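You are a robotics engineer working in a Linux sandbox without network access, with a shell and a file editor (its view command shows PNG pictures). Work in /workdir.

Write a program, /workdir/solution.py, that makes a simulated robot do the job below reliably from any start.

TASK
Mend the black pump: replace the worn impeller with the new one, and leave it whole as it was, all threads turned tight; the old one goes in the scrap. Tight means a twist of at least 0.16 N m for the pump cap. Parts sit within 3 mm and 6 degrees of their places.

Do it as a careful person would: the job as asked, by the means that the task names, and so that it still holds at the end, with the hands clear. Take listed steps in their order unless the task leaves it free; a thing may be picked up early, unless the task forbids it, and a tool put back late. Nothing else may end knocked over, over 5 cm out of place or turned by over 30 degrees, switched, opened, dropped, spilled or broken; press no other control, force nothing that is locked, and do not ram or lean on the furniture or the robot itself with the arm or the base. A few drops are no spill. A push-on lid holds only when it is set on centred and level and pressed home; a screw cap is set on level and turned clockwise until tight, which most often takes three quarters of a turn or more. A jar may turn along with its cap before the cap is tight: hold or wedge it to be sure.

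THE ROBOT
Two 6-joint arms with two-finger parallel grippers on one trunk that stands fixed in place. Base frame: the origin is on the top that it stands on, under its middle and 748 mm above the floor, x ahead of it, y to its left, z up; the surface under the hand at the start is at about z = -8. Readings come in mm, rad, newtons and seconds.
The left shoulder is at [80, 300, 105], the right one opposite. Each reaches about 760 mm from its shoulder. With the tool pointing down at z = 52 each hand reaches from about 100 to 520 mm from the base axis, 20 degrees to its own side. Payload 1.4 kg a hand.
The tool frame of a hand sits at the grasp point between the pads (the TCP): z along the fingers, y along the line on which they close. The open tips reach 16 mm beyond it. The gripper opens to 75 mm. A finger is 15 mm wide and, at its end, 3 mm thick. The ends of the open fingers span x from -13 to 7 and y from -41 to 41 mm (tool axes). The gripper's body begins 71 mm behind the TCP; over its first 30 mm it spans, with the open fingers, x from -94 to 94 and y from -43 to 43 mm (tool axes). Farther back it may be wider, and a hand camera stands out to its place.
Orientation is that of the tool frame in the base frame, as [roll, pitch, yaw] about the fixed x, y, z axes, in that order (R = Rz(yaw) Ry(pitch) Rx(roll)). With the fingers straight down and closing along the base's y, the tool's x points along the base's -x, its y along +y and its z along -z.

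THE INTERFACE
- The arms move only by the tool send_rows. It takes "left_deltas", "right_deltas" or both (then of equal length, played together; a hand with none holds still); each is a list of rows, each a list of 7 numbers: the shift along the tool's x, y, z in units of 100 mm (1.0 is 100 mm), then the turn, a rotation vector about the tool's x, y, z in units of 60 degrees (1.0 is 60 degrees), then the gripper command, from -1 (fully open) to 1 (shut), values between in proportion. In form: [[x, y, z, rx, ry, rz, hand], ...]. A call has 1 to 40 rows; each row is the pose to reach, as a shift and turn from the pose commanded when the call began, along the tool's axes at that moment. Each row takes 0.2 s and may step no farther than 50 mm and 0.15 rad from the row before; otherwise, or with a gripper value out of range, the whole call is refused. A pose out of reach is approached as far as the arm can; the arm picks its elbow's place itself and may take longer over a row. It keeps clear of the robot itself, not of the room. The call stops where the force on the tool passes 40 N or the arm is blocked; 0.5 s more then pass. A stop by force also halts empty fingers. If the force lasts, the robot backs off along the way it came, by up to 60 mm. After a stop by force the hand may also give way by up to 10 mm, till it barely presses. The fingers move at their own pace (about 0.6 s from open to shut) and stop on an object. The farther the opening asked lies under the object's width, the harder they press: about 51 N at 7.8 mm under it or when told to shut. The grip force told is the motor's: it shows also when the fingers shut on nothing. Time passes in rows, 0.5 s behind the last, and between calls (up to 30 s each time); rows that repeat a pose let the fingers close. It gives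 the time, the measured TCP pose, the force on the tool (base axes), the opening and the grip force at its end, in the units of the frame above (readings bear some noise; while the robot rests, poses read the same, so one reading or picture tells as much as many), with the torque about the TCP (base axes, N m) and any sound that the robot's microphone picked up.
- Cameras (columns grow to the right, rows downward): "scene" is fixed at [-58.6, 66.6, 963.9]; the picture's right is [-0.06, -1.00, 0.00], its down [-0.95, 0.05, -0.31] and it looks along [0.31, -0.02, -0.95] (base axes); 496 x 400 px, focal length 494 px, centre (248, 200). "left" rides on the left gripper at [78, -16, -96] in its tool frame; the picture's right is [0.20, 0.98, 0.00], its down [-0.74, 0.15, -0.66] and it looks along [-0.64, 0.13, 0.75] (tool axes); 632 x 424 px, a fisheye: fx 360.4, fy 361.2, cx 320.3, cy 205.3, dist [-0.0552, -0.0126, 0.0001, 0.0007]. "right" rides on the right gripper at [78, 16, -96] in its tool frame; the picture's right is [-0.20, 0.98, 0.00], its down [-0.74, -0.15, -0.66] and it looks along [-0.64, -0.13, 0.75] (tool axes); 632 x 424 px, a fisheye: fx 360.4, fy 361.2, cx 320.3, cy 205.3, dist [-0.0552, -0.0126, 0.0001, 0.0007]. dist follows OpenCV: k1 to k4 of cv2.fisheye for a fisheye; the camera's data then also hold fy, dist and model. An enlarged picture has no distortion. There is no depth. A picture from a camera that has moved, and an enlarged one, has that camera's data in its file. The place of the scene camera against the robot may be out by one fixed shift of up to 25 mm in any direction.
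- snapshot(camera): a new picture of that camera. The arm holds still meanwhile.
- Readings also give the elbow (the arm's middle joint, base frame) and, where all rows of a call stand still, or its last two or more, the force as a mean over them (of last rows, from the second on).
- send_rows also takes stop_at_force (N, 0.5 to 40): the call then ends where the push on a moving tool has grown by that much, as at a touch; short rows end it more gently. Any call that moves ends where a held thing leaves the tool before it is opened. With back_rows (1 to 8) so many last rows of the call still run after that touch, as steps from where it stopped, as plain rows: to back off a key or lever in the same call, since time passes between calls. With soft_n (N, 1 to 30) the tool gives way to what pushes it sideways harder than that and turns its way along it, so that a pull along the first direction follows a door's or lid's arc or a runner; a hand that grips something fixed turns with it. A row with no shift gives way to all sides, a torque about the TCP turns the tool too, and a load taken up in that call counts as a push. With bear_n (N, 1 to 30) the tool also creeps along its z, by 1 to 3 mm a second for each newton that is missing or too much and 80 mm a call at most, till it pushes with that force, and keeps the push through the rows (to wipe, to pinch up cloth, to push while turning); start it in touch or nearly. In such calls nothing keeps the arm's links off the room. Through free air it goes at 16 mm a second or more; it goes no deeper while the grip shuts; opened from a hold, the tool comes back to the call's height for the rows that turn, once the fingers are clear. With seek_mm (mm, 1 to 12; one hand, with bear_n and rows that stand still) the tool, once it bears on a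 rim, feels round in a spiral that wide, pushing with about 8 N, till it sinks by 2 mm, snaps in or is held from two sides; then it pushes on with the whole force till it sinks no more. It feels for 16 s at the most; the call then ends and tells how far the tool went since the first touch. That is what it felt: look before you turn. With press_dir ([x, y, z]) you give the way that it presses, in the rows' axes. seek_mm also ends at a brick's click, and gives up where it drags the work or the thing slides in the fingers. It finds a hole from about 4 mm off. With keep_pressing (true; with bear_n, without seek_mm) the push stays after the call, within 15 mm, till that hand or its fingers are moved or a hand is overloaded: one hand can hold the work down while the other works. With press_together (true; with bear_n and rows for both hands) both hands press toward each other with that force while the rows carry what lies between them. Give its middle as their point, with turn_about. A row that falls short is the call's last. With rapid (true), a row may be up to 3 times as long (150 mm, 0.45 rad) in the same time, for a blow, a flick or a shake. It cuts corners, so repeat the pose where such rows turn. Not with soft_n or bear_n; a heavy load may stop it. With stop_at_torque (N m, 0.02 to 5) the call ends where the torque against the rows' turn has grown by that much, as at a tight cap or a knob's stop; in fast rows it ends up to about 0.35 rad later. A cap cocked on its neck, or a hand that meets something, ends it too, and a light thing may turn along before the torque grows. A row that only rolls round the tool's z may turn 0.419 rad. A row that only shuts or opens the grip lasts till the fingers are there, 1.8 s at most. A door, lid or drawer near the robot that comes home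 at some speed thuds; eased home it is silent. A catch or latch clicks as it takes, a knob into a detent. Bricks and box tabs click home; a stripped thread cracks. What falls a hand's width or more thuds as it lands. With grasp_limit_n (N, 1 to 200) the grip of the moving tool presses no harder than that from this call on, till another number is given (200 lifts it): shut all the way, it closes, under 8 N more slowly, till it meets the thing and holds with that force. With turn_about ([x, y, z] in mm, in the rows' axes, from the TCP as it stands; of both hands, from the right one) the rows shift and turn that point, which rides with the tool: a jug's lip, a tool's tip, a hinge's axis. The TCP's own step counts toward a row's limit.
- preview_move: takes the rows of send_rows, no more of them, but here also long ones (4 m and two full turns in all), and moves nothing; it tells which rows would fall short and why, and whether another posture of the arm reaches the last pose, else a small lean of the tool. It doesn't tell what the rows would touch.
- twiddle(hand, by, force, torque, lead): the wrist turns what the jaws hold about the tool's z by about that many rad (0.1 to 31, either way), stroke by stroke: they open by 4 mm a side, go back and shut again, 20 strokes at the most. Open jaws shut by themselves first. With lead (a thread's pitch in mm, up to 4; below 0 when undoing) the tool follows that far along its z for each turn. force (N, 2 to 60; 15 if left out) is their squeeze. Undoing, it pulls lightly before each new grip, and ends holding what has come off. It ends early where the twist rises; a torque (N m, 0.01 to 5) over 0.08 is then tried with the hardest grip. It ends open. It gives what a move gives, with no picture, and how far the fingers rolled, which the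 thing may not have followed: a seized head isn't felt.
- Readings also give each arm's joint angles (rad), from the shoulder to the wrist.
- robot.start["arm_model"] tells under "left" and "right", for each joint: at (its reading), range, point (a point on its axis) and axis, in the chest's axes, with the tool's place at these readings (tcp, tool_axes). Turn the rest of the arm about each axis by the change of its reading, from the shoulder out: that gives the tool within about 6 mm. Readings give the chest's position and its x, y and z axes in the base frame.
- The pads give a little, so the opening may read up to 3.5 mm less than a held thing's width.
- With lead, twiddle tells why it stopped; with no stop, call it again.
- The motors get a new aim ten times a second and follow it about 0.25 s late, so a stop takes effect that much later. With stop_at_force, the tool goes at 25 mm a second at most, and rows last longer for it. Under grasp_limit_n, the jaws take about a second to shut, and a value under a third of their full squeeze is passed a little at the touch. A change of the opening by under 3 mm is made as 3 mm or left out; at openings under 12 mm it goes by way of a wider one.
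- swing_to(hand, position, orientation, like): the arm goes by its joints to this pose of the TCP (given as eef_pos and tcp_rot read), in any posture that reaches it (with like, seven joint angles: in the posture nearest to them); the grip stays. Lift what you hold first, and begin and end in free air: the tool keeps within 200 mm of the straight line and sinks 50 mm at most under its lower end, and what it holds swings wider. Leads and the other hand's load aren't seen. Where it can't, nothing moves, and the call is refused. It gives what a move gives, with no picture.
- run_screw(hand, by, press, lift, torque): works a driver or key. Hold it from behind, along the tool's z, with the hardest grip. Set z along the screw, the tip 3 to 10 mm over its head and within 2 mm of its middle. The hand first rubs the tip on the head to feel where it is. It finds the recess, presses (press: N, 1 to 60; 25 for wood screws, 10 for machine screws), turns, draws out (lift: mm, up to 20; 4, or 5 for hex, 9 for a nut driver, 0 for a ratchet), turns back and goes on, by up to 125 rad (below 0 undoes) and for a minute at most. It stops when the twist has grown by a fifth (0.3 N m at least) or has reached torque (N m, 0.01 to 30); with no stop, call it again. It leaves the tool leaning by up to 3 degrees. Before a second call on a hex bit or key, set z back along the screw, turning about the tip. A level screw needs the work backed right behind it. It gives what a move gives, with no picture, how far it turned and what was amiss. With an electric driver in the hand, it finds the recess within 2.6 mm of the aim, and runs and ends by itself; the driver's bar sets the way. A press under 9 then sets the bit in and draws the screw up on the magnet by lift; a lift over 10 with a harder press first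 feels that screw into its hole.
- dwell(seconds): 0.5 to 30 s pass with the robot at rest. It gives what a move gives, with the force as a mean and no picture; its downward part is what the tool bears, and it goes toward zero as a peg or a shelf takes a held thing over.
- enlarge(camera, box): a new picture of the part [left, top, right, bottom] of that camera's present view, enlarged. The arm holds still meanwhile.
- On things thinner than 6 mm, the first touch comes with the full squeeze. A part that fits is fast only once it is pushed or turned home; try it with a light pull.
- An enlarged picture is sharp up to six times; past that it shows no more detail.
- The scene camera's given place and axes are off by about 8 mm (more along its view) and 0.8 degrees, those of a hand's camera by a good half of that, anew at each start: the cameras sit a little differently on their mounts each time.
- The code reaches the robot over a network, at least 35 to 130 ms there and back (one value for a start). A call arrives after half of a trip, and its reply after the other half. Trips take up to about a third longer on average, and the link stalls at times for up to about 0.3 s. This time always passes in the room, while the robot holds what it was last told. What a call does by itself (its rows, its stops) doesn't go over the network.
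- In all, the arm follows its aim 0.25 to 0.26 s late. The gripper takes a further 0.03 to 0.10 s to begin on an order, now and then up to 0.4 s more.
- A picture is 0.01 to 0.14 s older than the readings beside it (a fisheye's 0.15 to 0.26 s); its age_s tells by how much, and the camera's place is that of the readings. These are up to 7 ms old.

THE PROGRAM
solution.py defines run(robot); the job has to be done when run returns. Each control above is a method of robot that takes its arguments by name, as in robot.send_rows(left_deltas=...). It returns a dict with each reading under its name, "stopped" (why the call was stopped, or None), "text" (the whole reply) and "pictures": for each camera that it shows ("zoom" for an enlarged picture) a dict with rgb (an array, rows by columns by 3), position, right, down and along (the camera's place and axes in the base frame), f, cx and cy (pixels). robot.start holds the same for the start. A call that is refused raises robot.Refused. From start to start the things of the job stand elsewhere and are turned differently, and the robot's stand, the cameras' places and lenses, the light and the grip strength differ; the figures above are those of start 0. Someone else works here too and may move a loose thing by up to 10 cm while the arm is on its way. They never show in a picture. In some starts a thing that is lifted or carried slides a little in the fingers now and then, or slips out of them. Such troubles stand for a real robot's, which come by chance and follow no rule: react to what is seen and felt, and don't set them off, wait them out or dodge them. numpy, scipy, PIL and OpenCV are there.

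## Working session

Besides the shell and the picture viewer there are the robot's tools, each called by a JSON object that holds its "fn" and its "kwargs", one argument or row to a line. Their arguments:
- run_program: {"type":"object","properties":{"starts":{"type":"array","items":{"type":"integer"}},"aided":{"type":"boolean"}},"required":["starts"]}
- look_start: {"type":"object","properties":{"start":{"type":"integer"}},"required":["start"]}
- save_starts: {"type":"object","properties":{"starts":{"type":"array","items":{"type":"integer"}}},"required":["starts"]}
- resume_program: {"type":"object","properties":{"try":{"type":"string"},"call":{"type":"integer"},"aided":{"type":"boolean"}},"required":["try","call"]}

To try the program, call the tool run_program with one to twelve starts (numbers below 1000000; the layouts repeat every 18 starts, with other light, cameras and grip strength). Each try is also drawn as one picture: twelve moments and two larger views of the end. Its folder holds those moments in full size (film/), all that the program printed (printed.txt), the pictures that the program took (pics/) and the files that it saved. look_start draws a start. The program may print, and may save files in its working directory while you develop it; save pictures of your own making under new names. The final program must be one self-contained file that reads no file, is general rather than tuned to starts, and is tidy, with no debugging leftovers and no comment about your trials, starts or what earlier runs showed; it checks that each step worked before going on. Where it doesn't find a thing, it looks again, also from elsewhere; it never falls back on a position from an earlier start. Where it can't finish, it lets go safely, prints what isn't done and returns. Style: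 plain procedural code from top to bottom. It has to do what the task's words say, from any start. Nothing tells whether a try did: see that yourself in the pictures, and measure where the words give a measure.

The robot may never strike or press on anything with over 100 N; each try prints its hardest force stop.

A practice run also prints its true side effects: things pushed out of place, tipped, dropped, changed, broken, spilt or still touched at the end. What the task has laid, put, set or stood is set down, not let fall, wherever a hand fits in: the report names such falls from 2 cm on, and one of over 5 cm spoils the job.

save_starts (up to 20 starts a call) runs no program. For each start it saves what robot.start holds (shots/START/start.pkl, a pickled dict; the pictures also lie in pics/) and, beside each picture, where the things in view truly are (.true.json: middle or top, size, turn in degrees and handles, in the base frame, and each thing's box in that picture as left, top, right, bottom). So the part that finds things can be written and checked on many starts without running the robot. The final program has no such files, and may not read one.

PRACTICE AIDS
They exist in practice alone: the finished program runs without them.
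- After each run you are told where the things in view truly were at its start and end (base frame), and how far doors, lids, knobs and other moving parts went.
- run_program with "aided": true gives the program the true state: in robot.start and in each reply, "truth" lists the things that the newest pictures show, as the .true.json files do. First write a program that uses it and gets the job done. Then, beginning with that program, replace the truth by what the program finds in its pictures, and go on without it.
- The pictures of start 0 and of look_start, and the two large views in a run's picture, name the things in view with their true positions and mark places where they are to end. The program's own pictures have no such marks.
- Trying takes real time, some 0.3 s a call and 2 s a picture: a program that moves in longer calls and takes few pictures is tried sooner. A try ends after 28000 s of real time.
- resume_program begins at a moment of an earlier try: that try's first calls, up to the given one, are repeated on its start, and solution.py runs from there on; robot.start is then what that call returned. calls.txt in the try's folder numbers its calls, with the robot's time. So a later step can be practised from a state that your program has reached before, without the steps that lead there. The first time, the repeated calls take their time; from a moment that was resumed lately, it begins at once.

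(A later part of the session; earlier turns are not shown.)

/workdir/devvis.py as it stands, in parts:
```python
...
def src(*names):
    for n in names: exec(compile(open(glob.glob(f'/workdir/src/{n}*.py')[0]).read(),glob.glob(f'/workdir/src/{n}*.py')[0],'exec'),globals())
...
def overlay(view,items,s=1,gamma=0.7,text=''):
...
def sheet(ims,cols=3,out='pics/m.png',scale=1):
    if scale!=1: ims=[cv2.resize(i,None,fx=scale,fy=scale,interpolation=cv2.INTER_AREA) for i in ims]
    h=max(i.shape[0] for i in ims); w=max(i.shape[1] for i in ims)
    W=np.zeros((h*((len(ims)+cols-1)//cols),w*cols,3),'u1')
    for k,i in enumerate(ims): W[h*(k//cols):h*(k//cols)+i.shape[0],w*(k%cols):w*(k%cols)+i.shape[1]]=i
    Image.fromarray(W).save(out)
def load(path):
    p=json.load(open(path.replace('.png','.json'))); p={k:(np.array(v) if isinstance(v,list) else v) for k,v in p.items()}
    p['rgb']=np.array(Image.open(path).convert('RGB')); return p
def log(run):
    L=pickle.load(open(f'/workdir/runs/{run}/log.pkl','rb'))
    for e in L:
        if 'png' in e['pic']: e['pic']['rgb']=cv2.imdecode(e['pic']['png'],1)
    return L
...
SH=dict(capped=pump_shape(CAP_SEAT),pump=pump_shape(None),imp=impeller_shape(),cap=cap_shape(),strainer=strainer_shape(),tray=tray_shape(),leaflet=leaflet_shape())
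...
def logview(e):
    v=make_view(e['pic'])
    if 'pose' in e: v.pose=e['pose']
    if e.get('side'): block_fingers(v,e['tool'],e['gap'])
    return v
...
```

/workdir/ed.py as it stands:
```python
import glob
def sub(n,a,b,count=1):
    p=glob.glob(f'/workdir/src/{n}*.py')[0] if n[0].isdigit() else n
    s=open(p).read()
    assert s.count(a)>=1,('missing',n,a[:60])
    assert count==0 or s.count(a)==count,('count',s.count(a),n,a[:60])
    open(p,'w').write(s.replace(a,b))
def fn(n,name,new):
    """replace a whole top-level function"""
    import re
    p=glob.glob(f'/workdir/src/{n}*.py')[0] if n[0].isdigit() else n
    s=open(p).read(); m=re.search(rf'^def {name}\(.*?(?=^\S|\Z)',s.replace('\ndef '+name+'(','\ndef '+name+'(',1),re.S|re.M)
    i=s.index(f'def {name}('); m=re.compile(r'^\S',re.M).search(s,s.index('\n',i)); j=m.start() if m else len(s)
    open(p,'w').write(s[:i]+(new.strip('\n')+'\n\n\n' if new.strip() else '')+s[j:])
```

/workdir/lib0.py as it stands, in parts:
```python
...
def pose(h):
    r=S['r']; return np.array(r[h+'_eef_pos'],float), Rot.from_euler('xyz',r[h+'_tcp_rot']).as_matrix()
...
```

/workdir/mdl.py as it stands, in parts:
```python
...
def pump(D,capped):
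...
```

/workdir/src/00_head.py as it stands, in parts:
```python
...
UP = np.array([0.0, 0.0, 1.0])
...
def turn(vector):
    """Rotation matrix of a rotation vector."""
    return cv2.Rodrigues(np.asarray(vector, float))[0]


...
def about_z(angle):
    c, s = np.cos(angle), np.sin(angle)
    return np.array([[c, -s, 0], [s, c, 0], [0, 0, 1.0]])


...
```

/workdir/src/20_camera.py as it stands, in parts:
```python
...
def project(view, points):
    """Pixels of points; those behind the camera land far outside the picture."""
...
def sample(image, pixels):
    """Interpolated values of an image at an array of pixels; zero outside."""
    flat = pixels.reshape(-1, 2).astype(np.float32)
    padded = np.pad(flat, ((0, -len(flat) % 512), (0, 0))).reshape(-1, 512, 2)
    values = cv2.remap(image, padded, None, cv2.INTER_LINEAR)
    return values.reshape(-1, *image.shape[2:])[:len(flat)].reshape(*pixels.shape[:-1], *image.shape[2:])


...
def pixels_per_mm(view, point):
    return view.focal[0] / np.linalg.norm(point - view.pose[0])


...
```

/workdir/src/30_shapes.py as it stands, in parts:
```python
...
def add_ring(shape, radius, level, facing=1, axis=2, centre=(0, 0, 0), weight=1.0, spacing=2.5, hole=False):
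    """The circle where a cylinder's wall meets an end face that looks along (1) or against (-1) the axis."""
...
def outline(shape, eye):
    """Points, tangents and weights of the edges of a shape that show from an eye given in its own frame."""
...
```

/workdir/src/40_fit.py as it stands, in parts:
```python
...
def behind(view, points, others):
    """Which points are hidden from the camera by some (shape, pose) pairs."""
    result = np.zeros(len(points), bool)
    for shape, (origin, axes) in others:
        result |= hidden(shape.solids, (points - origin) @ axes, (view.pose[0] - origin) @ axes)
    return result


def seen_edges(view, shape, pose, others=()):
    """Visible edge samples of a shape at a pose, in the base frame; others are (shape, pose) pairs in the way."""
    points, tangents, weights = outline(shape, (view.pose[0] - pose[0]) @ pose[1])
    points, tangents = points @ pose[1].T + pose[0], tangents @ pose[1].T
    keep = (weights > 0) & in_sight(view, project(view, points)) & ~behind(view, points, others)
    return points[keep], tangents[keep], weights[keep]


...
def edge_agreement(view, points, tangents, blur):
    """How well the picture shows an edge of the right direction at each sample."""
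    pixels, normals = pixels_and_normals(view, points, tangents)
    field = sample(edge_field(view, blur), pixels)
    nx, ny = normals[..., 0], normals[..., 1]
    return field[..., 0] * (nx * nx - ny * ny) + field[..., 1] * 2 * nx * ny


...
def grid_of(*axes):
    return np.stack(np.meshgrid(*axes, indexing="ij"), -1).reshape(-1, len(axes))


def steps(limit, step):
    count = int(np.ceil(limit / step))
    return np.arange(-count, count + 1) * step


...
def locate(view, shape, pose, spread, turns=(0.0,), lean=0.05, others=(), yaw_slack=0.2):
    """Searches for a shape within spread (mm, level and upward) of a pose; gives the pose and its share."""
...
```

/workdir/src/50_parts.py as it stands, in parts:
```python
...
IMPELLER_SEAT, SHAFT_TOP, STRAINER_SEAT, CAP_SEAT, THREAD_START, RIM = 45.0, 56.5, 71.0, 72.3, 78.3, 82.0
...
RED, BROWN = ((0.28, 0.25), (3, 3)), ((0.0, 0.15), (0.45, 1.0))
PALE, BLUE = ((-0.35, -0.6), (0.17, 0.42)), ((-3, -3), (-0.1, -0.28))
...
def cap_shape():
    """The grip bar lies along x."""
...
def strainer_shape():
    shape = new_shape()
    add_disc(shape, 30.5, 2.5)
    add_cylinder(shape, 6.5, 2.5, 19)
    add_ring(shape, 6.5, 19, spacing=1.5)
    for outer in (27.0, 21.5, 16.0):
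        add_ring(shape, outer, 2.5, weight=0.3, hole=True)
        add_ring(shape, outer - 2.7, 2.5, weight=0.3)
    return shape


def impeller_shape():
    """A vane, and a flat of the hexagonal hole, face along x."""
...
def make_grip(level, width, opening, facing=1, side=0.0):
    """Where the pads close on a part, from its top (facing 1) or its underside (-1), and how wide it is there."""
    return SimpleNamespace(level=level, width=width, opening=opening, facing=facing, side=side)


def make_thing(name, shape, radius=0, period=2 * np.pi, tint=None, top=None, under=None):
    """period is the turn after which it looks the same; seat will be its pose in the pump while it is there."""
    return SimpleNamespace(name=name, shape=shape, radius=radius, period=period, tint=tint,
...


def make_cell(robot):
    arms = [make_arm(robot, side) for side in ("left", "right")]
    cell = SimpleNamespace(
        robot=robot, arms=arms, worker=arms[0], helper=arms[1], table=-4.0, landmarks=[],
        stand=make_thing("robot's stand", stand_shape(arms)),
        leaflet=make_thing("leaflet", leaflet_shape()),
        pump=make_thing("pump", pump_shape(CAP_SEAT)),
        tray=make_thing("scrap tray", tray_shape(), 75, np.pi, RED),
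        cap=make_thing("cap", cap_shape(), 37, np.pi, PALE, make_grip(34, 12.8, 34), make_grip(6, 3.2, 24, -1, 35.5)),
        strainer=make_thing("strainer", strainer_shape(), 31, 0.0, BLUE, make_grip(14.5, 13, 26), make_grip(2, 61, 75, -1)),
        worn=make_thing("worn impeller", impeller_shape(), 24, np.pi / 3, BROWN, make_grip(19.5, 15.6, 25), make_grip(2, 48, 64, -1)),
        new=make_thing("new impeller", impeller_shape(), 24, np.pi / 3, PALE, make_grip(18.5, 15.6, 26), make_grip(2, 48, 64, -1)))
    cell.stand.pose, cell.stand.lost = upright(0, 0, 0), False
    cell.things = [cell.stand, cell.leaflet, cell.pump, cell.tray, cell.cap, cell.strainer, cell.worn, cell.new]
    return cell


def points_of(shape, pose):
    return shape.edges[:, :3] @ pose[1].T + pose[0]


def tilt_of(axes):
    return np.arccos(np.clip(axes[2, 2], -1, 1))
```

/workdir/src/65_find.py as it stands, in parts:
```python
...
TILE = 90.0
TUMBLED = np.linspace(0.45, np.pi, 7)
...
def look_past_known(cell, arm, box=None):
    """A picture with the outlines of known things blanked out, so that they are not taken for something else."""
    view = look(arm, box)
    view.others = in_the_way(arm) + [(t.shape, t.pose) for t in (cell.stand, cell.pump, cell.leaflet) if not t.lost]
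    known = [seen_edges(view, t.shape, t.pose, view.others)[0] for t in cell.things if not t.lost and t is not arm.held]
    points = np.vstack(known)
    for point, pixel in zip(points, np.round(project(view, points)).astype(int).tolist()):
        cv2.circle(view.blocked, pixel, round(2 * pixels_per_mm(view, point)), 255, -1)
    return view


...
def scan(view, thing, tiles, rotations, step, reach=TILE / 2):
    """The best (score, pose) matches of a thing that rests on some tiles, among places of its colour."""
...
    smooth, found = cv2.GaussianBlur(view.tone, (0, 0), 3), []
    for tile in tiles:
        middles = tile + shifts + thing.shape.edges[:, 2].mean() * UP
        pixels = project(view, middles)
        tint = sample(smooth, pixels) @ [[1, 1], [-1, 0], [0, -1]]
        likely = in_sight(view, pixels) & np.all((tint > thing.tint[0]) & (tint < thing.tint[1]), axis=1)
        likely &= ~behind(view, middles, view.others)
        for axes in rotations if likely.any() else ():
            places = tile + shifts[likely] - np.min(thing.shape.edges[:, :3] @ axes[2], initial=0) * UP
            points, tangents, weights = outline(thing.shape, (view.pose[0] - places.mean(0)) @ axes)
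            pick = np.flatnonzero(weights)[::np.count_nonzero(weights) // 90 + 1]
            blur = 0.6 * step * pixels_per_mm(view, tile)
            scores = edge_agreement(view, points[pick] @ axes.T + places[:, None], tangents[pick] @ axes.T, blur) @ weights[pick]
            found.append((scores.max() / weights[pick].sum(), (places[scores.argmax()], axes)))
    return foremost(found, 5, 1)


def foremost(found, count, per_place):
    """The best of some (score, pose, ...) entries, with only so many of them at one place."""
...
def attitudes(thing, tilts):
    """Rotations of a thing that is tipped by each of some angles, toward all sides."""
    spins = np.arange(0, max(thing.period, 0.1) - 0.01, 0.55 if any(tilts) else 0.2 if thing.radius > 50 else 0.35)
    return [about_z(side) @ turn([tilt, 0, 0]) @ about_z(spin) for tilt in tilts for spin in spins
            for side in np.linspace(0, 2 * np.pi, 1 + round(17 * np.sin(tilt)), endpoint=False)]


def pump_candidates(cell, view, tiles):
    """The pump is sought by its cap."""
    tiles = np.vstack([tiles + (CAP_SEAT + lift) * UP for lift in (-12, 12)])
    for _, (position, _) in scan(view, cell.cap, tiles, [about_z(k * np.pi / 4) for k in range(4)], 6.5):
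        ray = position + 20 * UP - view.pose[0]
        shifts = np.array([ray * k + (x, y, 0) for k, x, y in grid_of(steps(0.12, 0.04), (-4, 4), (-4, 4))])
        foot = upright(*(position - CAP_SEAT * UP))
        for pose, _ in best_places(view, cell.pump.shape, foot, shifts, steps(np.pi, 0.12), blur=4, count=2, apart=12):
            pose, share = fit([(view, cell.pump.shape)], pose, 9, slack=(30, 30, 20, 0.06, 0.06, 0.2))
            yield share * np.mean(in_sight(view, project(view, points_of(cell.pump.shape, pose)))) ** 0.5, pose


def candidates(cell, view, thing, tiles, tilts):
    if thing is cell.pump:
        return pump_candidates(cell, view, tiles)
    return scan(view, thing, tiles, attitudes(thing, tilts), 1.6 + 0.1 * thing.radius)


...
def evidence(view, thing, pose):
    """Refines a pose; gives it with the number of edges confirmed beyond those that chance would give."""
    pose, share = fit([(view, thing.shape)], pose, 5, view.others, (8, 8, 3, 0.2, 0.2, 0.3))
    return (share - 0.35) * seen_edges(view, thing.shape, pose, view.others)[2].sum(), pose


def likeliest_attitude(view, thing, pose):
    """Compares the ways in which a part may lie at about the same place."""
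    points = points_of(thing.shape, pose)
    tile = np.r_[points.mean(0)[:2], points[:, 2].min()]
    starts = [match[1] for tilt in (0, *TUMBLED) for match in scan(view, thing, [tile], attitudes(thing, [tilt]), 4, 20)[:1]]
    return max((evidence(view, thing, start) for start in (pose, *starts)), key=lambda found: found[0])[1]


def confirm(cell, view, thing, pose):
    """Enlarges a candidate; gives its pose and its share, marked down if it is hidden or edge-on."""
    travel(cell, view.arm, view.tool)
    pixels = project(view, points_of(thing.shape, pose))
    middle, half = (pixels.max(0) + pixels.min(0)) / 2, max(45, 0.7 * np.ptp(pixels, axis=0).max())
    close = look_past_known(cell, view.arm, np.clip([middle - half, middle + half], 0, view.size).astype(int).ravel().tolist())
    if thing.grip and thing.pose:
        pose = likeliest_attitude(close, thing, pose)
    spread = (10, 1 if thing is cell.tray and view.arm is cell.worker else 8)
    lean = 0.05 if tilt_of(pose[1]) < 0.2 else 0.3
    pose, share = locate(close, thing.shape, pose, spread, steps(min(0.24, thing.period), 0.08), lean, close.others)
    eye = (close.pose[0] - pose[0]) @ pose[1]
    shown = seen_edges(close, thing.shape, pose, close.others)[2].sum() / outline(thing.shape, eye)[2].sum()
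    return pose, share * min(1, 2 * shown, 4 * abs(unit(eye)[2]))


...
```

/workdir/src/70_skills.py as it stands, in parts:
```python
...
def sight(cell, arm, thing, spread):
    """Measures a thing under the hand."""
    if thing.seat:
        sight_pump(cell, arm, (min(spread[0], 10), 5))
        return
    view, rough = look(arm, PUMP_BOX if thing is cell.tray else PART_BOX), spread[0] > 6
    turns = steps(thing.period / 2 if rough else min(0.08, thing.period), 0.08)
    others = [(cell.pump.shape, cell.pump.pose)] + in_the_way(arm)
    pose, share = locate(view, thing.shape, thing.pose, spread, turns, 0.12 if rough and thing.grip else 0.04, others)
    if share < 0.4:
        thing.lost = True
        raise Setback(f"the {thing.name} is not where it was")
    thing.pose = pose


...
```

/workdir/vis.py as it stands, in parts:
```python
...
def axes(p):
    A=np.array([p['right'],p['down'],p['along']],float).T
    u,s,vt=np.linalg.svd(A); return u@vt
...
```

View /workdir/pics/m.png

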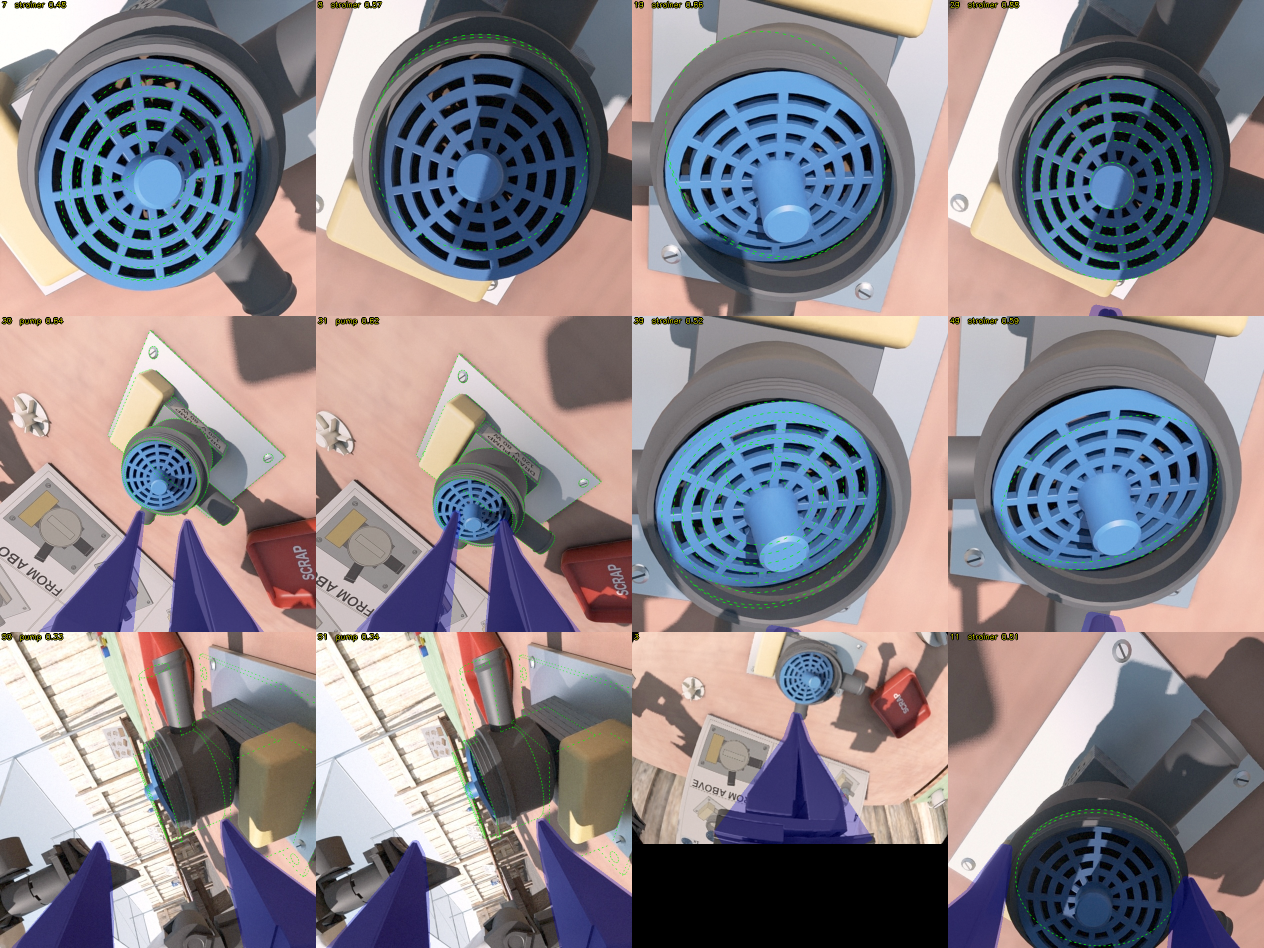

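```bash
cd /workdir && python - <<'E'
exec(open('ed.py').read())
sub('50','''    for outer in (27.0, 21.5, 16.0):
        add_ring(shape, outer, 2.5, weight=0.3, hole=True)
        add_ring(shape, outer - 2.7, 2.5, weight=0.3)
''','''    for outer, facing in grid_of((27.0, 21.5, 16.0), (1, -1)):
        add_ring(shape, outer, 1.25 + 1.25 * facing, facing, weight=0.3, hole=True)
        add_ring(shape, outer - 2.7, 1.25 + 1.25 * facing, facing, weight=0.3)
''')
sub('65','''    """The best (score, pose) matches of a thing that rests on some tiles, among places of its colour."""''','''    """For each tile and rotation, the best (score, pose) of a thing that rests there, among places of its colour."""''')
sub('65','''    return foremost(found, 5, 1)
''','''    return found
''')
sub('65','''    for _, (position, _) in scan(view, cell.cap, tiles, [about_z(k * np.pi / 4) for k in range(4)], 6.5):
''','''    caps = scan(view, cell.cap, tiles, [about_z(k * np.pi / 4) for k in range(4)], 6.5)
    for _, (position, _) in foremost(caps, 5, 1):
''')
sub('65','    return scan(view, thing, tiles, attitudes(thing, tilts), 1.6 + 0.1 * thing.radius)','    return foremost(scan(view, thing, tiles, attitudes(thing, tilts), 1.6 + 0.1 * thing.radius), 5, 1)')
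fn('65','likeliest_attitude','''
def likeliest_attitude(view, thing, pose):
    """Compares the ways in which a part may lie at about the same place."""
    points, starts = points_of(thing.shape, pose), [pose]
    tile = np.r_[points.mean(0)[:2], points[:, 2].min()]
    for tilt in (0, 0.25, *TUMBLED):
        starts += [match[1] for match in foremost(scan(view, thing, [tile], attitudes(thing, [tilt]), 2.5, 20), 8, 8)]
    return max((evidence(view, thing, start) for start in starts), key=lambda found: found[0])[1]
''')
E
cat > /tmp/t.py <<'E'
exec(open('devvis.py').read()); src('55','60','65')
TH={'cap':make_thing('cap',SH['cap'],37,np.pi,PALE),'strainer':make_thing('s',SH['strainer'],31,0.0,BLUE),'new impeller':make_thing('n',SH['imp'],24,np.pi/3,PALE),'worn impeller':make_thing('w',SH['imp'],24,np.pi/3,BROWN)}
ev=evidence
def evidence(*a):
    r=ev(*a); R.append((r[0],np.degrees(tilt_of(r[1][1])))); return r
for run,idx in eval(sys.argv[1]):
    L=log(run); c=pickle.load(open(sorted(glob.glob(f'runs/{run}/cell_*.pkl'))[0],'rb'))
    for i in idx:
        e=L[i]; v=logview(e); n,p,s=e['items'][-1]; R=[]; t=time.time()
        look=lambda *a:v
        for th in c.things: th.lost=th.name==n
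        c.worker.held=None; look_past_known(c,c.worker)
        if np.linalg.norm((p[0]-c.pump.pose[0])[:2])>50: p=(p[0]+(c.table-points_of(SH[n],p)[:,2].min())*UP,p[1])
        q=likeliest_attitude(v,TH[n],p); print(run,i,n,round(s,2),'->',q[0],round(np.degrees(tilt_of(q[1]))),' '.join('%.0f@%.0f'%r for r in sorted(R)[::-1][:9]),f'{time.time()-t:.1f}s')
E
python /tmp/t.py "[('050_start64',[7,8,19,29,39,40,41,42,49]),('048_start71',[6,35,36,63,73,91]),('046_start71',[23])]"
```

```text
050_start64 7 strainer 0.48 -> [281.71 113.74  68.28] 49 12@49 12@153 10@19 10@51 9@131 9@102 8@77 8@29 8@171 2.8s
050_start64 8 strainer 0.57 -> [281.57 116.12  78.07] 157 34@157 16@174 12@26 12@131 11@50 11@49 11@127 11@130 10@178 3.0s
050_start64 19 strainer 0.66 -> [277.15 109.79  77.33] 126 22@126 17@103 16@138 15@56 13@129 13@27 12@14 11@159 11@160 2.8s
050_start64 29 strainer 0.88 -> [280.76 115.41  75.91] 22 46@22 16@47 16@10 15@46 14@130 13@150 12@11 11@155 11@171 2.9s
050_start64 39 strainer 0.52 -> [279.66 114.47  75.09] 102 22@102 15@59 15@102 14@9 14@100 13@13 12@53 12@81 12@54 2.7s
050_start64 40 strainer 0.52 -> [272.58 115.85  83.04] 125 22@125 20@54 20@158 20@150 15@50 15@18 14@43 14@51 14@129 2.9s
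050_start64 41 strainer 0.56 -> [278.35 110.62  91.14] 19 17@19 16@17 15@27 14@105 14@12 13@17 12@151 12@99 11@32 2.9s
050_start64 42 strainer 0.54 -> [281.33 121.94  79.5 ] 5 24@5 21@9 19@178 18@20 16@16 13@148 13@157 13@57 13@56 3.0s
050_start64 49 strainer 0.59 -> [279.03 113.88  69.81] 132 23@132 22@47 20@102 19@102 18@136 14@103 13@21 13@7 12@15 3.0s
048_start71 6 cap 0.73 -> [ 249.42 -472.83   -5.37] 0 97@0 97@0 97@0 78@0 63@0 62@0 62@0 61@0 60@0 4.6s
048_start71 35 cap 0.3 -> [ 437.68 -148.17   34.11] 147 64@147 50@148 49@148 44@147 38@33 35@148 26@34 -0@51 -7@47 5.0s
048_start71 36 cap 0.23 -> [ 438.93 -147.25   36.06] 148 52@148 49@147 49@147 48@147 48@147 45@148 15@32 10@32 10@32 4.8s
048_start71 63 cap 0.63 -> [  88.42 -436.87   35.55] 180 109@180 107@180 107@180 107@180 106@180 106@180 45@95 36@2 31@3 3.9s
048_start71 73 cap 0.47 -> [  92.12 -435.63   38.74] 172 47@172 47@171 44@172 44@172 43@172 42@172 39@160 39@161 38@160 4.8s
048_start71 91 cap 0.61 -> [  93.35 -436.96   37.67] 179 116@179 116@179 115@179 115@179 115@179 115@179 37@156 36@160 29@1 4.8s
046_start71 23 new impeller 0.7 -> [ 389.36 -134.25   -5.03] 1 70@1 70@1 69@1 67@1 67@1 67@1 66@0 33@1 26@4 2.3s
```

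```bash
cd /workdir && python - <<'E'
exec(open('ed.py').read())
fn('65','attitudes','''
def attitudes(thing, tilts, step=0.37):
    """Rotations of a thing that is tipped by each of some angles, toward all sides."""
    spins = np.arange(0, max(thing.period, 0.1) - 0.01, 0.2 if thing.radius > 50 else 0.35)
    return [about_z(side) @ turn([tilt, 0, 0]) @ about_z(spin) for tilt in tilts for spin in spins
            for side in np.linspace(0, 2 * np.pi, 1 + int(2 * np.pi / step * np.sin(tilt)), endpoint=False)]
''')
fn('65','likeliest_attitude','''
def likeliest_attitude(view, thing, pose):
    """Compares all the ways in which a part may lie at about the same place."""
    points, starts, step = points_of(thing.shape, pose), [pose], 3.3 * thing.grain / thing.radius
    tile = np.r_[points.mean(0)[:2], points[:, 2].min()]
    for tilt in np.linspace(0, np.pi, round(np.pi / step)):
        matches = scan(view, thing, [tile], attitudes(thing, [tilt], step), thing.grain, 10 + 3 * thing.grain)
        starts += [match[1] for match in foremost(matches, 4, 4)]
    return max((evidence(view, thing, start) for start in starts), key=lambda found: found[0])[1]
''')
sub('65','pose, 5, view.others, (8, 8, 3, 0.2, 0.2, 0.3))','pose, 1.7 * thing.grain, view.others, (8, 8, 5, 0.2, 0.2, 0.3))')
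sub('65','''            places = tile + shifts[likely] - np.min(thing.shape.edges[:, :3] @ axes[2], initial=0) * UP
''','''            turned = thing.shape.edges[:, :3] @ axes.T
            places = tile + shifts[likely] - np.r_[turned.mean(0)[:2], turned[:, 2].min(initial=0)]
''')
sub('/tmp/t.py','ev=evidence',"for n,g in zip(TH,(3,1.3,2,2)): TH[n].grain=g\nev=evidence")
E
python /tmp/t.py "[('050_start64',[7,8,19,29,39,40,41,42,49]),('048_start71',[6,35,36,63,73,91]),('046_start71',[23])]"
```

```text
050_start64 7 strainer 0.48 -> [282.94 109.8   63.68] 37 22@37 19@34 18@23 18@34 17@145 16@65 15@29 15@48 15@30 3.7s
050_start64 8 strainer 0.57 -> [281.49 116.02  77.88] 158 35@158 33@163 18@14 17@124 16@174 13@131 12@125 12@131 12@174 3.7s
050_start64 19 strainer 0.66 -> [278.37 112.29  74.93] 53 24@53 23@127 23@109 22@112 22@53 22@128 22@128 21@128 21@72 3.9s
050_start64 29 strainer 0.88 -> [280.76 115.4   75.88] 22 46@22 21@157 17@175 16@123 16@46 15@55 15@14 15@38 15@145 3.6s
050_start64 39 strainer 0.52 -> [280.33 114.53  73.54] 104 23@104 23@103 23@76 20@74 20@26 19@98 19@73 19@59 19@120 3.6s
050_start64 40 strainer 0.52 -> [277.04 115.34  74.2 ] 45 25@45 24@51 23@136 23@35 23@126 22@51 22@128 21@131 21@115 3.5s
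050_start64 41 strainer 0.56 -> [278.72 110.25  84.39] 8 20@8 20@146 19@14 17@15 17@26 16@14 16@15 16@15 16@145 3.5s
050_start64 42 strainer 0.54 -> [278.29 124.87  89.08] 11 23@11 23@163 21@176 21@9 20@169 20@161 19@7 17@19 17@14 3.3s
050_start64 49 strainer 0.59 -> [281.73 116.37  74.93] 77 24@77 23@79 22@102 22@106 22@74 22@132 21@104 20@65 20@103 3.6s
048_start71 6 cap 0.73 -> [ 249.43 -472.86   -5.41] 0 97@0 97@0 97@0 78@0 62@0 -3@130 -7@32 -8@131 -10@178 4.3s
048_start71 35 cap 0.3 -> [ 437.7  -148.18   34.08] 147 65@147 64@147 47@148 43@147 40@33 32@34 25@34 22@34 18@130 4.4s
048_start71 36 cap 0.23 -> [ 438.92 -147.25   36.09] 148 54@148 53@148 17@32 13@32 12@32 10@32 10@147 10@146 8@83 4.1s
048_start71 63 cap 0.63 -> [  88.4  -436.93   35.48] 180 108@180 107@180 107@180 106@180 65@177 42@93 42@94 41@93 40@94 4.0s
048_start71 73 cap 0.47 -> [  92.6  -437.88   37.81] 179 118@179 118@179 117@179 117@179 59@155 42@171 42@161 40@162 39@161 4.5s
048_start71 91 cap 0.61 -> [  92.85 -434.24   38.88] 171 52@171 51@171 51@171 49@171 45@170 40@164 37@162 29@31 26@28 4.3s
046_start71 23 new impeller 0.7 -> [ 389.47 -134.21   -5.16] 1 71@1 70@1 40@1 33@1 30@3 20@175 17@174 12@7 10@172 2.0s
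```

```bash
cd /workdir && cat > /tmp/t2.py <<'E'
exec(open('devvis.py').read()); src('55','60','65')
run='050_start64'; L=log(run); c=pickle.load(open(sorted(glob.glob(f'runs/{run}/cell_*.pkl'))[0],'rb'))
T=L[29]['items'][-1][1]; th=make_thing('s',SH['strainer'],31,0.0,BLUE); th.grain=1.3; ims=[]
for i in (7,8,19,29,39,49):
    v=logview(L[i]); p,s0=locate(v,SH['strainer'],T,(4,3),lean=.1)
    look=lambda *a:v
    for t in c.things: t.lost=t.name=='strainer'
    c.worker.held=None; look_past_known(c,c.worker)
    e,q=evidence(v,th,p); print(i,p[0],round(s0,2),round(e),points_of(th.shape,p)[:,2].min().round(1),points_of(th.shape,L[i]['items'][-1][1])[:,2].min().round(1))
    ims.append(overlay(v,[(th.shape,p,v.others)]))
sheet(ims,3,scale=.66)
E
python /tmp/t2.py
```

```text
7 [279.75 115.46  76.74] 0.85 43 65.3 45.6
8 [281.25 115.57  76.57] 0.83 46 65.0 62.1
19 [280.46 115.82  74.51] 0.76 42 63.2 50.5
29 [280.83 115.58  76.33] 0.85 35 64.9 64.8
39 [280.21 115.85  75.15] 0.77 42 63.9 44.8
49 [281.54 115.92  75.04] 0.77 46 63.7 45.3
```

View /workdir/pics/m.png

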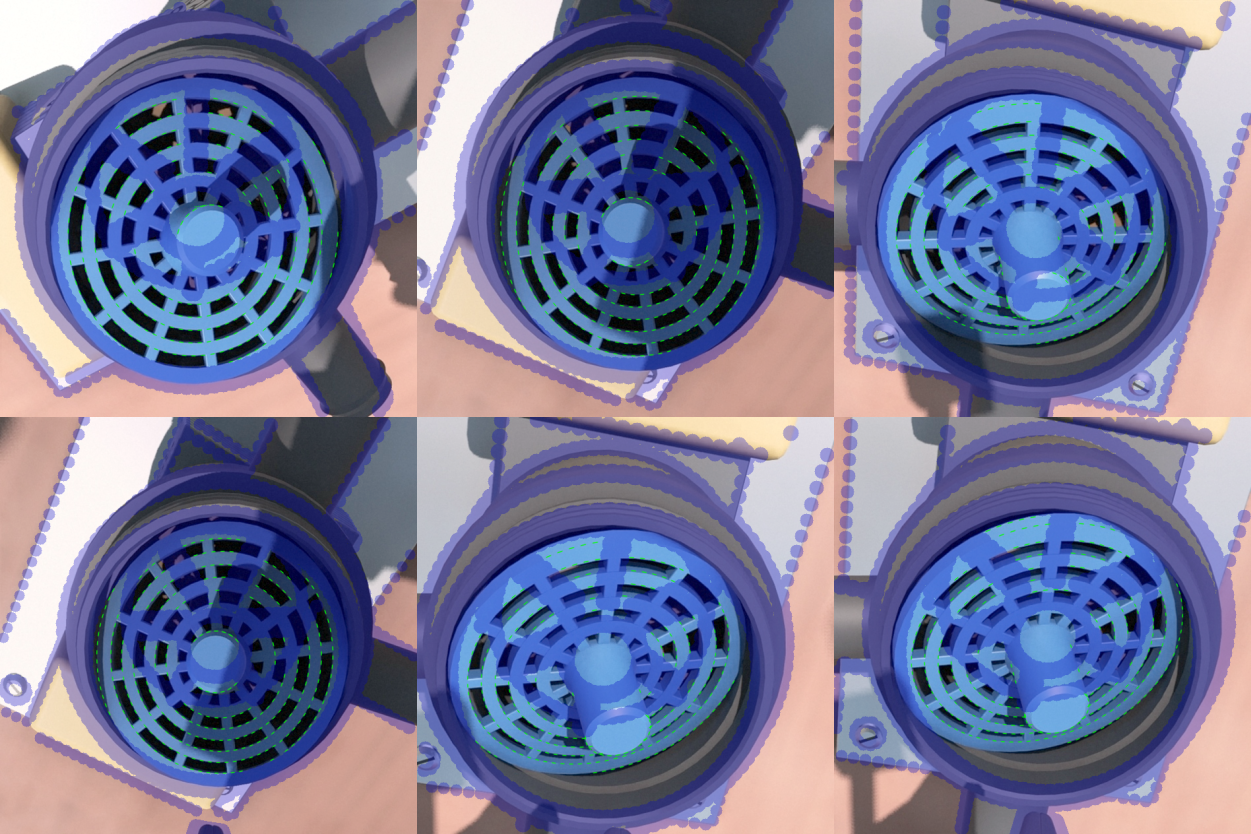

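```bash
cd /workdir && python - <<'E'
exec(open('ed.py').read())
fn('65','likeliest_attitude','''
def likeliest_attitude(cell, view, thing, pose):
    """Compares all the ways in which a part may lie at about the same place in the picture."""
    points, starts, step = points_of(thing.shape, pose), [pose], 3.3 * thing.grain / thing.radius
    tiles, ray = [np.r_[points.mean(0)[:2], points[:, 2].min()]], points.mean(0) - view.pose[0]
    if tiles[0][2] > cell.table + 20:
        tiles = tiles[0] + np.outer(cell.table + np.linspace(37, RIM, 7) - tiles[0][2], ray / ray[2])
    for tilt in np.linspace(0, np.pi, round(np.pi / step)):
        matches = scan(view, thing, tiles, attitudes(thing, [tilt], step), thing.grain, 10 + 3 * thing.grain)
        starts += [match[1] for match in foremost(matches, 6, 6)]
    return max((evidence(view, thing, start) for start in starts), key=lambda found: found[0])[1]
''')
sub('65','likeliest_attitude(close, thing, pose)','likeliest_attitude(cell, close, thing, pose)')
sub('65','''    known = [seen_edges(view, t.shape, t.pose, view.others)[0] for t in cell.things if not t.lost and t is not arm.held]
    points = np.vstack(known)
''','''    known = [t for t in cell.things if not (t.lost or t.seat or t is arm.held)]
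    points = np.vstack([seen_edges(view, t.shape, t.pose, view.others)[0] for t in known])
''')
sub('/tmp/t.py','likeliest_attitude(v,','likeliest_attitude(c,v,')
fn('50','make_thing','''
def make_thing(name, shape, radius=0, period=2 * np.pi, tint=None, grain=3.0, top=None, under=None):
    """period is the turn after which it looks the same, grain the size of its finest pattern.

    seat will be its pose in the pump while it is there, left_at the place where it was last known to be.
    """
    return SimpleNamespace(name=name, shape=shape, radius=radius, period=period, tint=tint, grain=grain,
                           top=top, under=under, grip=top, pose=None, seat=None, lost=True, left_at=None)
''')
s=open('src/50_parts.py').read()
i=s.index('        cap=make_thing'); j=s.index('    cell.stand.pose')
s=s[:i]+'''        cap=make_thing("cap", cap_shape(), 37, np.pi, PALE, 3.0,
                       make_grip(34, 12.8, 34), make_grip(6, 3.2, 24, -1, 35.5)),
        strainer=make_thing("strainer", strainer_shape(), 31, 0.0, BLUE, 1.3,
                            make_grip(14.5, 13, 26), make_grip(2, 61, 75, -1)),
        worn=make_thing("worn impeller", impeller_shape(), 24, np.pi / 3, BROWN, 2.0,
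                        make_grip(19.5, 15.6, 25), make_grip(2, 48, 64, -1)),
        new=make_thing("new impeller", impeller_shape(), 24, np.pi / 3, PALE, 2.0,
                       make_grip(18.5, 15.6, 26), make_grip(2, 48, 64, -1)))
'''+s[j:]
open('src/50_parts.py','w').write(s)
sub('70','''    """Measures a thing under the hand."""
    if thing.seat:
''','''    """Measures a thing under the hand; what sits on the pump's axis is measured by the pump."""
    if thing.seat and not thing.seat[0][:2].any():
''')
E
python /tmp/t.py "[('050_start64',[7,8,19,29,39,40,41,42,49]),('048_start71',[91])]"
```

```text
050_start64 7 strainer 0.48 -> [282.81 105.71  51.67] 23 27@23 26@6 24@4 24@35 24@9 23@24 23@27 23@25 23@150 26.1s
050_start64 8 strainer 0.57 -> [280.77 122.07  78.65] 7 29@7 27@22 23@173 21@165 21@149 20@142 20@179 20@1 20@10 25.5s
050_start64 19 strainer 0.66 -> [281.33 119.55  66.95] 121 26@121 26@65 26@114 24@121 24@22 23@107 23@68 22@59 22@58 29.1s
050_start64 29 strainer 0.88 -> [280.75 115.37  75.87] 22 62@22 26@21 25@22 22@24 21@22 21@10 19@8 19@2 19@141 28.5s
050_start64 39 strainer 0.52 -> [281.7  121.22  64.99] 115 31@115 28@75 27@29 26@104 26@147 25@104 25@99 24@12 24@22 26.7s
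050_start64 40 strainer 0.52 -> [288.19 117.45  74.56] 143 29@143 29@9 28@114 28@148 26@116 26@25 26@33 26@127 25@60 27.0s
050_start64 41 strainer 0.56 -> [281.04 114.66  75.28] 106 27@106 27@104 27@115 27@65 25@76 24@74 24@107 23@148 22@97 30.5s
050_start64 42 strainer 0.54 -> [282.54 109.66  65.81] 148 27@148 27@21 27@22 26@21 26@7 24@24 24@150 22@8 22@152 29.5s
050_start64 49 strainer 0.59 -> [283.8  122.73  65.09] 65 29@65 27@105 27@106 27@106 26@112 26@112 25@73 25@104 24@162 31.6s
048_start71 91 cap 0.61 -> [  93.75 -432.8    38.46] 154 60@154 53@171 52@171 51@171 51@171 51@171 49@171 45@170 44@171 7.9s
```

```bash
cd /workdir && cat > /tmp/t2.py <<'E'
exec(open('devvis.py').read()); src('55','60','65')
run='050_start64'; L=log(run); c=pickle.load(open(sorted(glob.glob(f'runs/{run}/cell_*.pkl'))[0],'rb'))
T=L[29]['items'][-1][1]; th=make_thing('s',SH['strainer'],31,0.0,BLUE); th.grain=1.3; ims=[]
for i in (7,8,19,29,39,49):
    v=logview(L[i]); p,s0=locate(v,SH['strainer'],T,(4,3),lean=.1)
    look=lambda *a:v
    for t in c.things: t.lost=t.name=='strainer'
    c.worker.held=None; look_past_known(c,c.worker)
    P=points_of(th.shape,p); tile=np.r_[P.mean(0)[:2],P[:,2].min()]
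    a=scan(v,th,[tile],[p[1]],1.3,14); b=scan(v,th,[tile+(.6,.6,3)],attitudes(th,[.43],.138),1.3,14); d=scan(v,th,[tile+(.6,.6,3)],attitudes(th,[.29],.138),1.3,14)
    print(i,round(pixels_per_mm(v,tile),1),[round(x[0],2) for x in a],np.array([x[0] for x in b]).max(),np.array([x[0] for x in d]).max(),[round(evidence(v,th,x[1])[0]) for x in a+foremost(b,4,4)+foremost(d,4,4)],[round(max([x[0] for x in scan(v,th,[tile+(0,0,h)],attitudes(th,[.43],.138),1.3,14)],default=0),2) for h in (-28,-21,-14,-7,7,14)])
E
python /tmp/t2.py
```

```text
7 6.4 [np.float64(1.41)] 1.3952974627337034 1.326683208124577 [58, 57, 59, 59, 28, 17, 57, 35, 14] [np.float64(0.98), np.float64(0.97), np.float64(0.78), np.float64(1.34), np.float64(1.28), np.float64(0.74)]
8 6.0 [np.float64(1.25)] 0.8636571283836434 0.7720449196634259 [62, 4, 6, 5, 11, 3, 8, 25, 4] [np.float64(0.8), np.float64(1.08), np.float64(1.0), np.float64(1.08), np.float64(0.76), np.float64(0.74)]
19 6.3 [np.float64(1.46)] 1.3113579850351695 1.2976436449408724 [57, 59, 20, 22, 20, 30, 59, 29, 11] [np.float64(1.02), np.float64(1.0), np.float64(1.14), np.float64(1.29), np.float64(1.33), np.float64(1.13)]
29 5.5 [np.float64(0.66)] 0.7243440095944036 0.7795762520847903 [3, 8, 7, 15, -2, 7, 8, 7, 24] [np.float64(0.99), np.float64(0.99), np.float64(1.0), np.float64(1.03), np.float64(0.76), np.float64(0.72)]
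39 6.7 [np.float64(1.03)] 0.9615873872827055 0.8777256645101038 [12, 26, 9, 9, 13, 16, 0, 2, 15] [np.float64(0.93), np.float64(1.16), np.float64(1.13), np.float64(1.2), np.float64(0.86), np.float64(0.79)]
49 6.5 [np.float64(1.44)] 1.2205592655292568 1.2731310925613044 [62, 12, 18, 62, 21, 32, 17, 33, 13] [np.float64(0.97), np.float64(1.0), np.float64(1.17), np.float64(1.25), np.float64(0.89), np.float64(0.83)]
```

```bash
cd /workdir && python - <<'E'
exec(open('ed.py').read())
fn('65','scan','''
def of_its_colour(view, thing):
    """Marks the pixels at and next to which the picture has a thing's tint."""
    size = view.focal[0] / 120
    tint = cv2.GaussianBlur(view.tone, (0, 0), size) @ [[1, 1], [-1, 0], [0, -1]]
    mask = np.all((tint > thing.tint[0]) & (tint < thing.tint[1]), axis=2)
    return cv2.dilate(mask.astype(np.uint8), np.ones((2 * int(size) - 3,) * 2))


def scan(view, thing, tiles, rotations, step, reach=TILE / 2):
    """For each tile and rotation, the best (score, pose) of a thing that rests there, among places of its colour."""
    shifts = grid_of(steps(reach, step), steps(reach, step), [0])
    tinted, found = of_its_colour(view, thing), []
    for tile in tiles:
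        middles = tile + shifts + thing.shape.edges[:, 2].mean() * UP
        likely = (sample(tinted, project(view, middles)) > 0) & ~behind(view, middles, view.others)
        for axes in rotations if likely.any() else ():
            turned = thing.shape.edges[:, :3] @ axes.T
            places = tile + shifts[likely] - np.r_[turned.mean(0)[:2], turned[:, 2].min(initial=0)]
            points, tangents, weights = outline(thing.shape, (view.pose[0] - places.mean(0)) @ axes)
            pick = np.flatnonzero(weights)[::np.count_nonzero(weights) // 90 + 1]
            blur = 0.6 * step * pixels_per_mm(view, tile)
            scores = edge_agreement(view, points[pick] @ axes.T + places[:, None], tangents[pick] @ axes.T, blur) @ weights[pick]
            found.append((scores.max() / weights[pick].sum(), (places[scores.argmax()], axes)))
    return found
''')
sub('65','thing.grain, 10 + 3 * thing.grain)','thing.grain, 20)')
E
python /tmp/t.py "[('050_start64',[7,8,19,39,40,49]),('048_start71',[91])]"
```

```text
050_start64 7 strainer 0.48 -> [279.05 122.05  79.08] 6 26@6 24@35 24@9 23@24 23@25 22@26 22@176 21@26 21@123 56.1s
050_start64 8 strainer 0.57 -> [278.68 105.51  49.76] 22 27@22 23@173 21@165 21@149 20@142 20@1 20@10 19@173 19@7 53.8s
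050_start64 19 strainer 0.66 -> [281.33 119.55  66.95] 121 26@121 26@65 26@114 24@121 24@22 23@1 23@107 23@68 22@42 48.6s
050_start64 39 strainer 0.52 -> [281.7  121.22  64.99] 115 31@115 28@75 26@104 26@147 25@104 25@99 24@12 23@149 23@105 51.3s
050_start64 40 strainer 0.52 -> [288.19 117.45  74.56] 143 29@143 28@114 28@148 26@116 26@25 26@33 26@127 25@60 25@26 52.3s
050_start64 49 strainer 0.59 -> [283.8  122.73  65.09] 65 29@65 27@105 27@106 27@106 26@76 26@112 25@104 24@162 24@73 40.2s
048_start71 91 cap 0.61 -> [  93.75 -432.8    38.46] 154 60@154 53@171 52@171 51@171 51@171 51@171 49@171 45@170 44@171 5.8s
```

```bash
cd /workdir && cat > /tmp/t2.py <<'E'
exec(open('devvis.py').read()); src('55','60','65')
run='050_start64'; L=log(run); c=pickle.load(open(sorted(glob.glob(f'runs/{run}/cell_*.pkl'))[0],'rb'))
T=L[29]['items'][-1][1]; th=make_thing('s',SH['strainer'],31,0.0,BLUE); th.grain=1.3; ims=[]
for i in (7,8,39):
    v=logview(L[i]); p,s0=locate(v,SH['strainer'],T,(4,3),lean=.1)
    look=lambda *a:v
    for t in c.things: t.lost=t.name=='strainer'
    c.worker.held=None; look_past_known(c,c.worker)
    P=points_of(th.shape,p); tile=np.r_[P.mean(0)[:2],P[:,2].min()]
    points=points_of(th.shape,L[i]['items'][-1][1])
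    tiles, ray = [np.r_[points.mean(0)[:2], points[:, 2].min()]], points.mean(0) - v.pose[0]
    tiles = tiles[0] + np.outer(c.table + np.linspace(37, RIM, 7) - tiles[0][2], ray / ray[2])
    print(tile,tiles[3],p[1][:,2])
    for t in (.29,.43):
        b=scan(v,th,tiles,attitudes(th,[t],.138),1.3,20)
        print(i,[(round(float(x[0]),2),round(evidence(v,th,x[1])[0]),round(x[1][0][2])) for x in foremost(b,8,8)])
    a=scan(v,th,[tile],[p[1]],1.3,14); print(a[0][0],a[0][1][0]-p[0])
E
python /tmp/t2.py
```

```text
[279.81 116.1   65.26] [278.35 120.87  62.23] [0.03 0.38 0.93]
7 [(1.44, 16, 78), (1.4, 8, 71), (1.38, 57, 78), (1.35, 11, 63), (1.33, 31, 78), (1.28, 8, 71), (1.26, 6, 71), (1.26, 12, 78)]
7 [(1.39, 59, 75), (1.33, 15, 67), (1.33, 59, 82), (1.33, 57, 82), (1.28, 57, 75), (1.28, 59, 75), (1.26, 19, 67), (1.26, 31, 82)]
1.4127011338194588 [-0. -0.  0.]
[281.31 116.22  65.01] [282.63 123.13  62.23] [0.03 0.38 0.93]
8 [(1.14, 0, 71), (1.11, 14, 63), (1.09, 13, 63), (1.09, 13, 71), (1.07, 9, 71), (1.06, 1, 63), (1.05, 1, 56), (1.03, -1, 56)]
8 [(1.24, 63, 75), (1.17, 64, 75), (1.09, 9, 67), (1.08, 9, 75), (1.07, 17, 67), (1.07, 20, 75), (1.06, 4, 60), (1.06, 15, 75)]
1.2449073469859442 [-0.  0.  0.]
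[280.27 116.48  63.85] [276.98 110.21  62.23] [0.03 0.37 0.93]
39 [(1.25, 7, 63), (1.15, -7, 63), (1.14, 0, 56), (1.12, -3, 56), (1.11, 0, 63), (1.11, 18, 63), (1.11, -4, 63), (1.11, 3, 63)]
39 [(1.2, 20, 67), (1.12, -1, 60), (1.11, -4, 67), (1.1, 16, 60), (1.09, 13, 67), (1.09, 9, 60), (1.08, 22, 67), (1.08, 5, 67)]
1.0335053287513383 [2.6 5.2 0. ]
```

```bash
cd /workdir && cat >> /tmp/t2.py <<'E'
    m=tile+(0,0,2.5); print(sample(of_its_colour(v,th),project(v,m[None])),behind(v,m[None],v.others),[behind(v,m[None],[o]) for o in v.others],c.pump.pose[0],v.pose[0])
    q=likeliest_attitude(c,v,th,L[i]['items'][-1][1]) if i==7 else 0; print(q)
E
python /tmp/t2.py | grep -v "^[0-9]* \[(" ; cat /tmp/t.py | head -8
```

```text
[279.81 116.1   65.26] [278.35 120.87  62.23] [0.03 0.38 0.93]
1.4127011338194588 [-0. -0.  0.]
[1] [False] [array([False]), array([False]), array([False])] [280.24 117.04   3.08] [255.79 184.12 253.95]
(array([279.84, 115.28,  76.36]), array([[-0.98,  0.2 ,  0.03],
       [-0.17, -0.91,  0.38],
       [ 0.1 ,  0.37,  0.93]]))
[281.31 116.22  65.01] [282.63 123.13  62.23] [0.03 0.38 0.93]
1.2449073469859442 [-0.  0.  0.]
[1] [False] [array([False]), array([False]), array([False])] [280.24 117.04   3.08] [300.02 183.84 256.87]
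0
[280.27 116.48  63.85] [276.98 110.21  62.23] [0.03 0.37 0.93]
1.0335053287513383 [2.6 5.2 0. ]
[1] [False] [array([False]), array([False]), array([False])] [280.24 117.04   3.08] [233.95  49.5  253.33]
0
exec(open('devvis.py').read()); src('55','60','65')
TH={'cap':make_thing('cap',SH['cap'],37,np.pi,PALE),'strainer':make_thing('s',SH['strainer'],31,0.0,BLUE),'new impeller':make_thing('n',SH['imp'],24,np.pi/3,PALE),'worn impeller':make_thing('w',SH['imp'],24,np.pi/3,BROWN)}
for n,g in zip(TH,(3,1.3,2,2)): TH[n].grain=g
ev=evidence
def evidence(*a):
    r=ev(*a); R.append((r[0],np.degrees(tilt_of(r[1][1])))); return r
for run,idx in eval(sys.argv[1]):
    L=log(run); c=pickle.load(open(sorted(glob.glob(f'runs/{run}/cell_*.pkl'))[0],'rb'))
```

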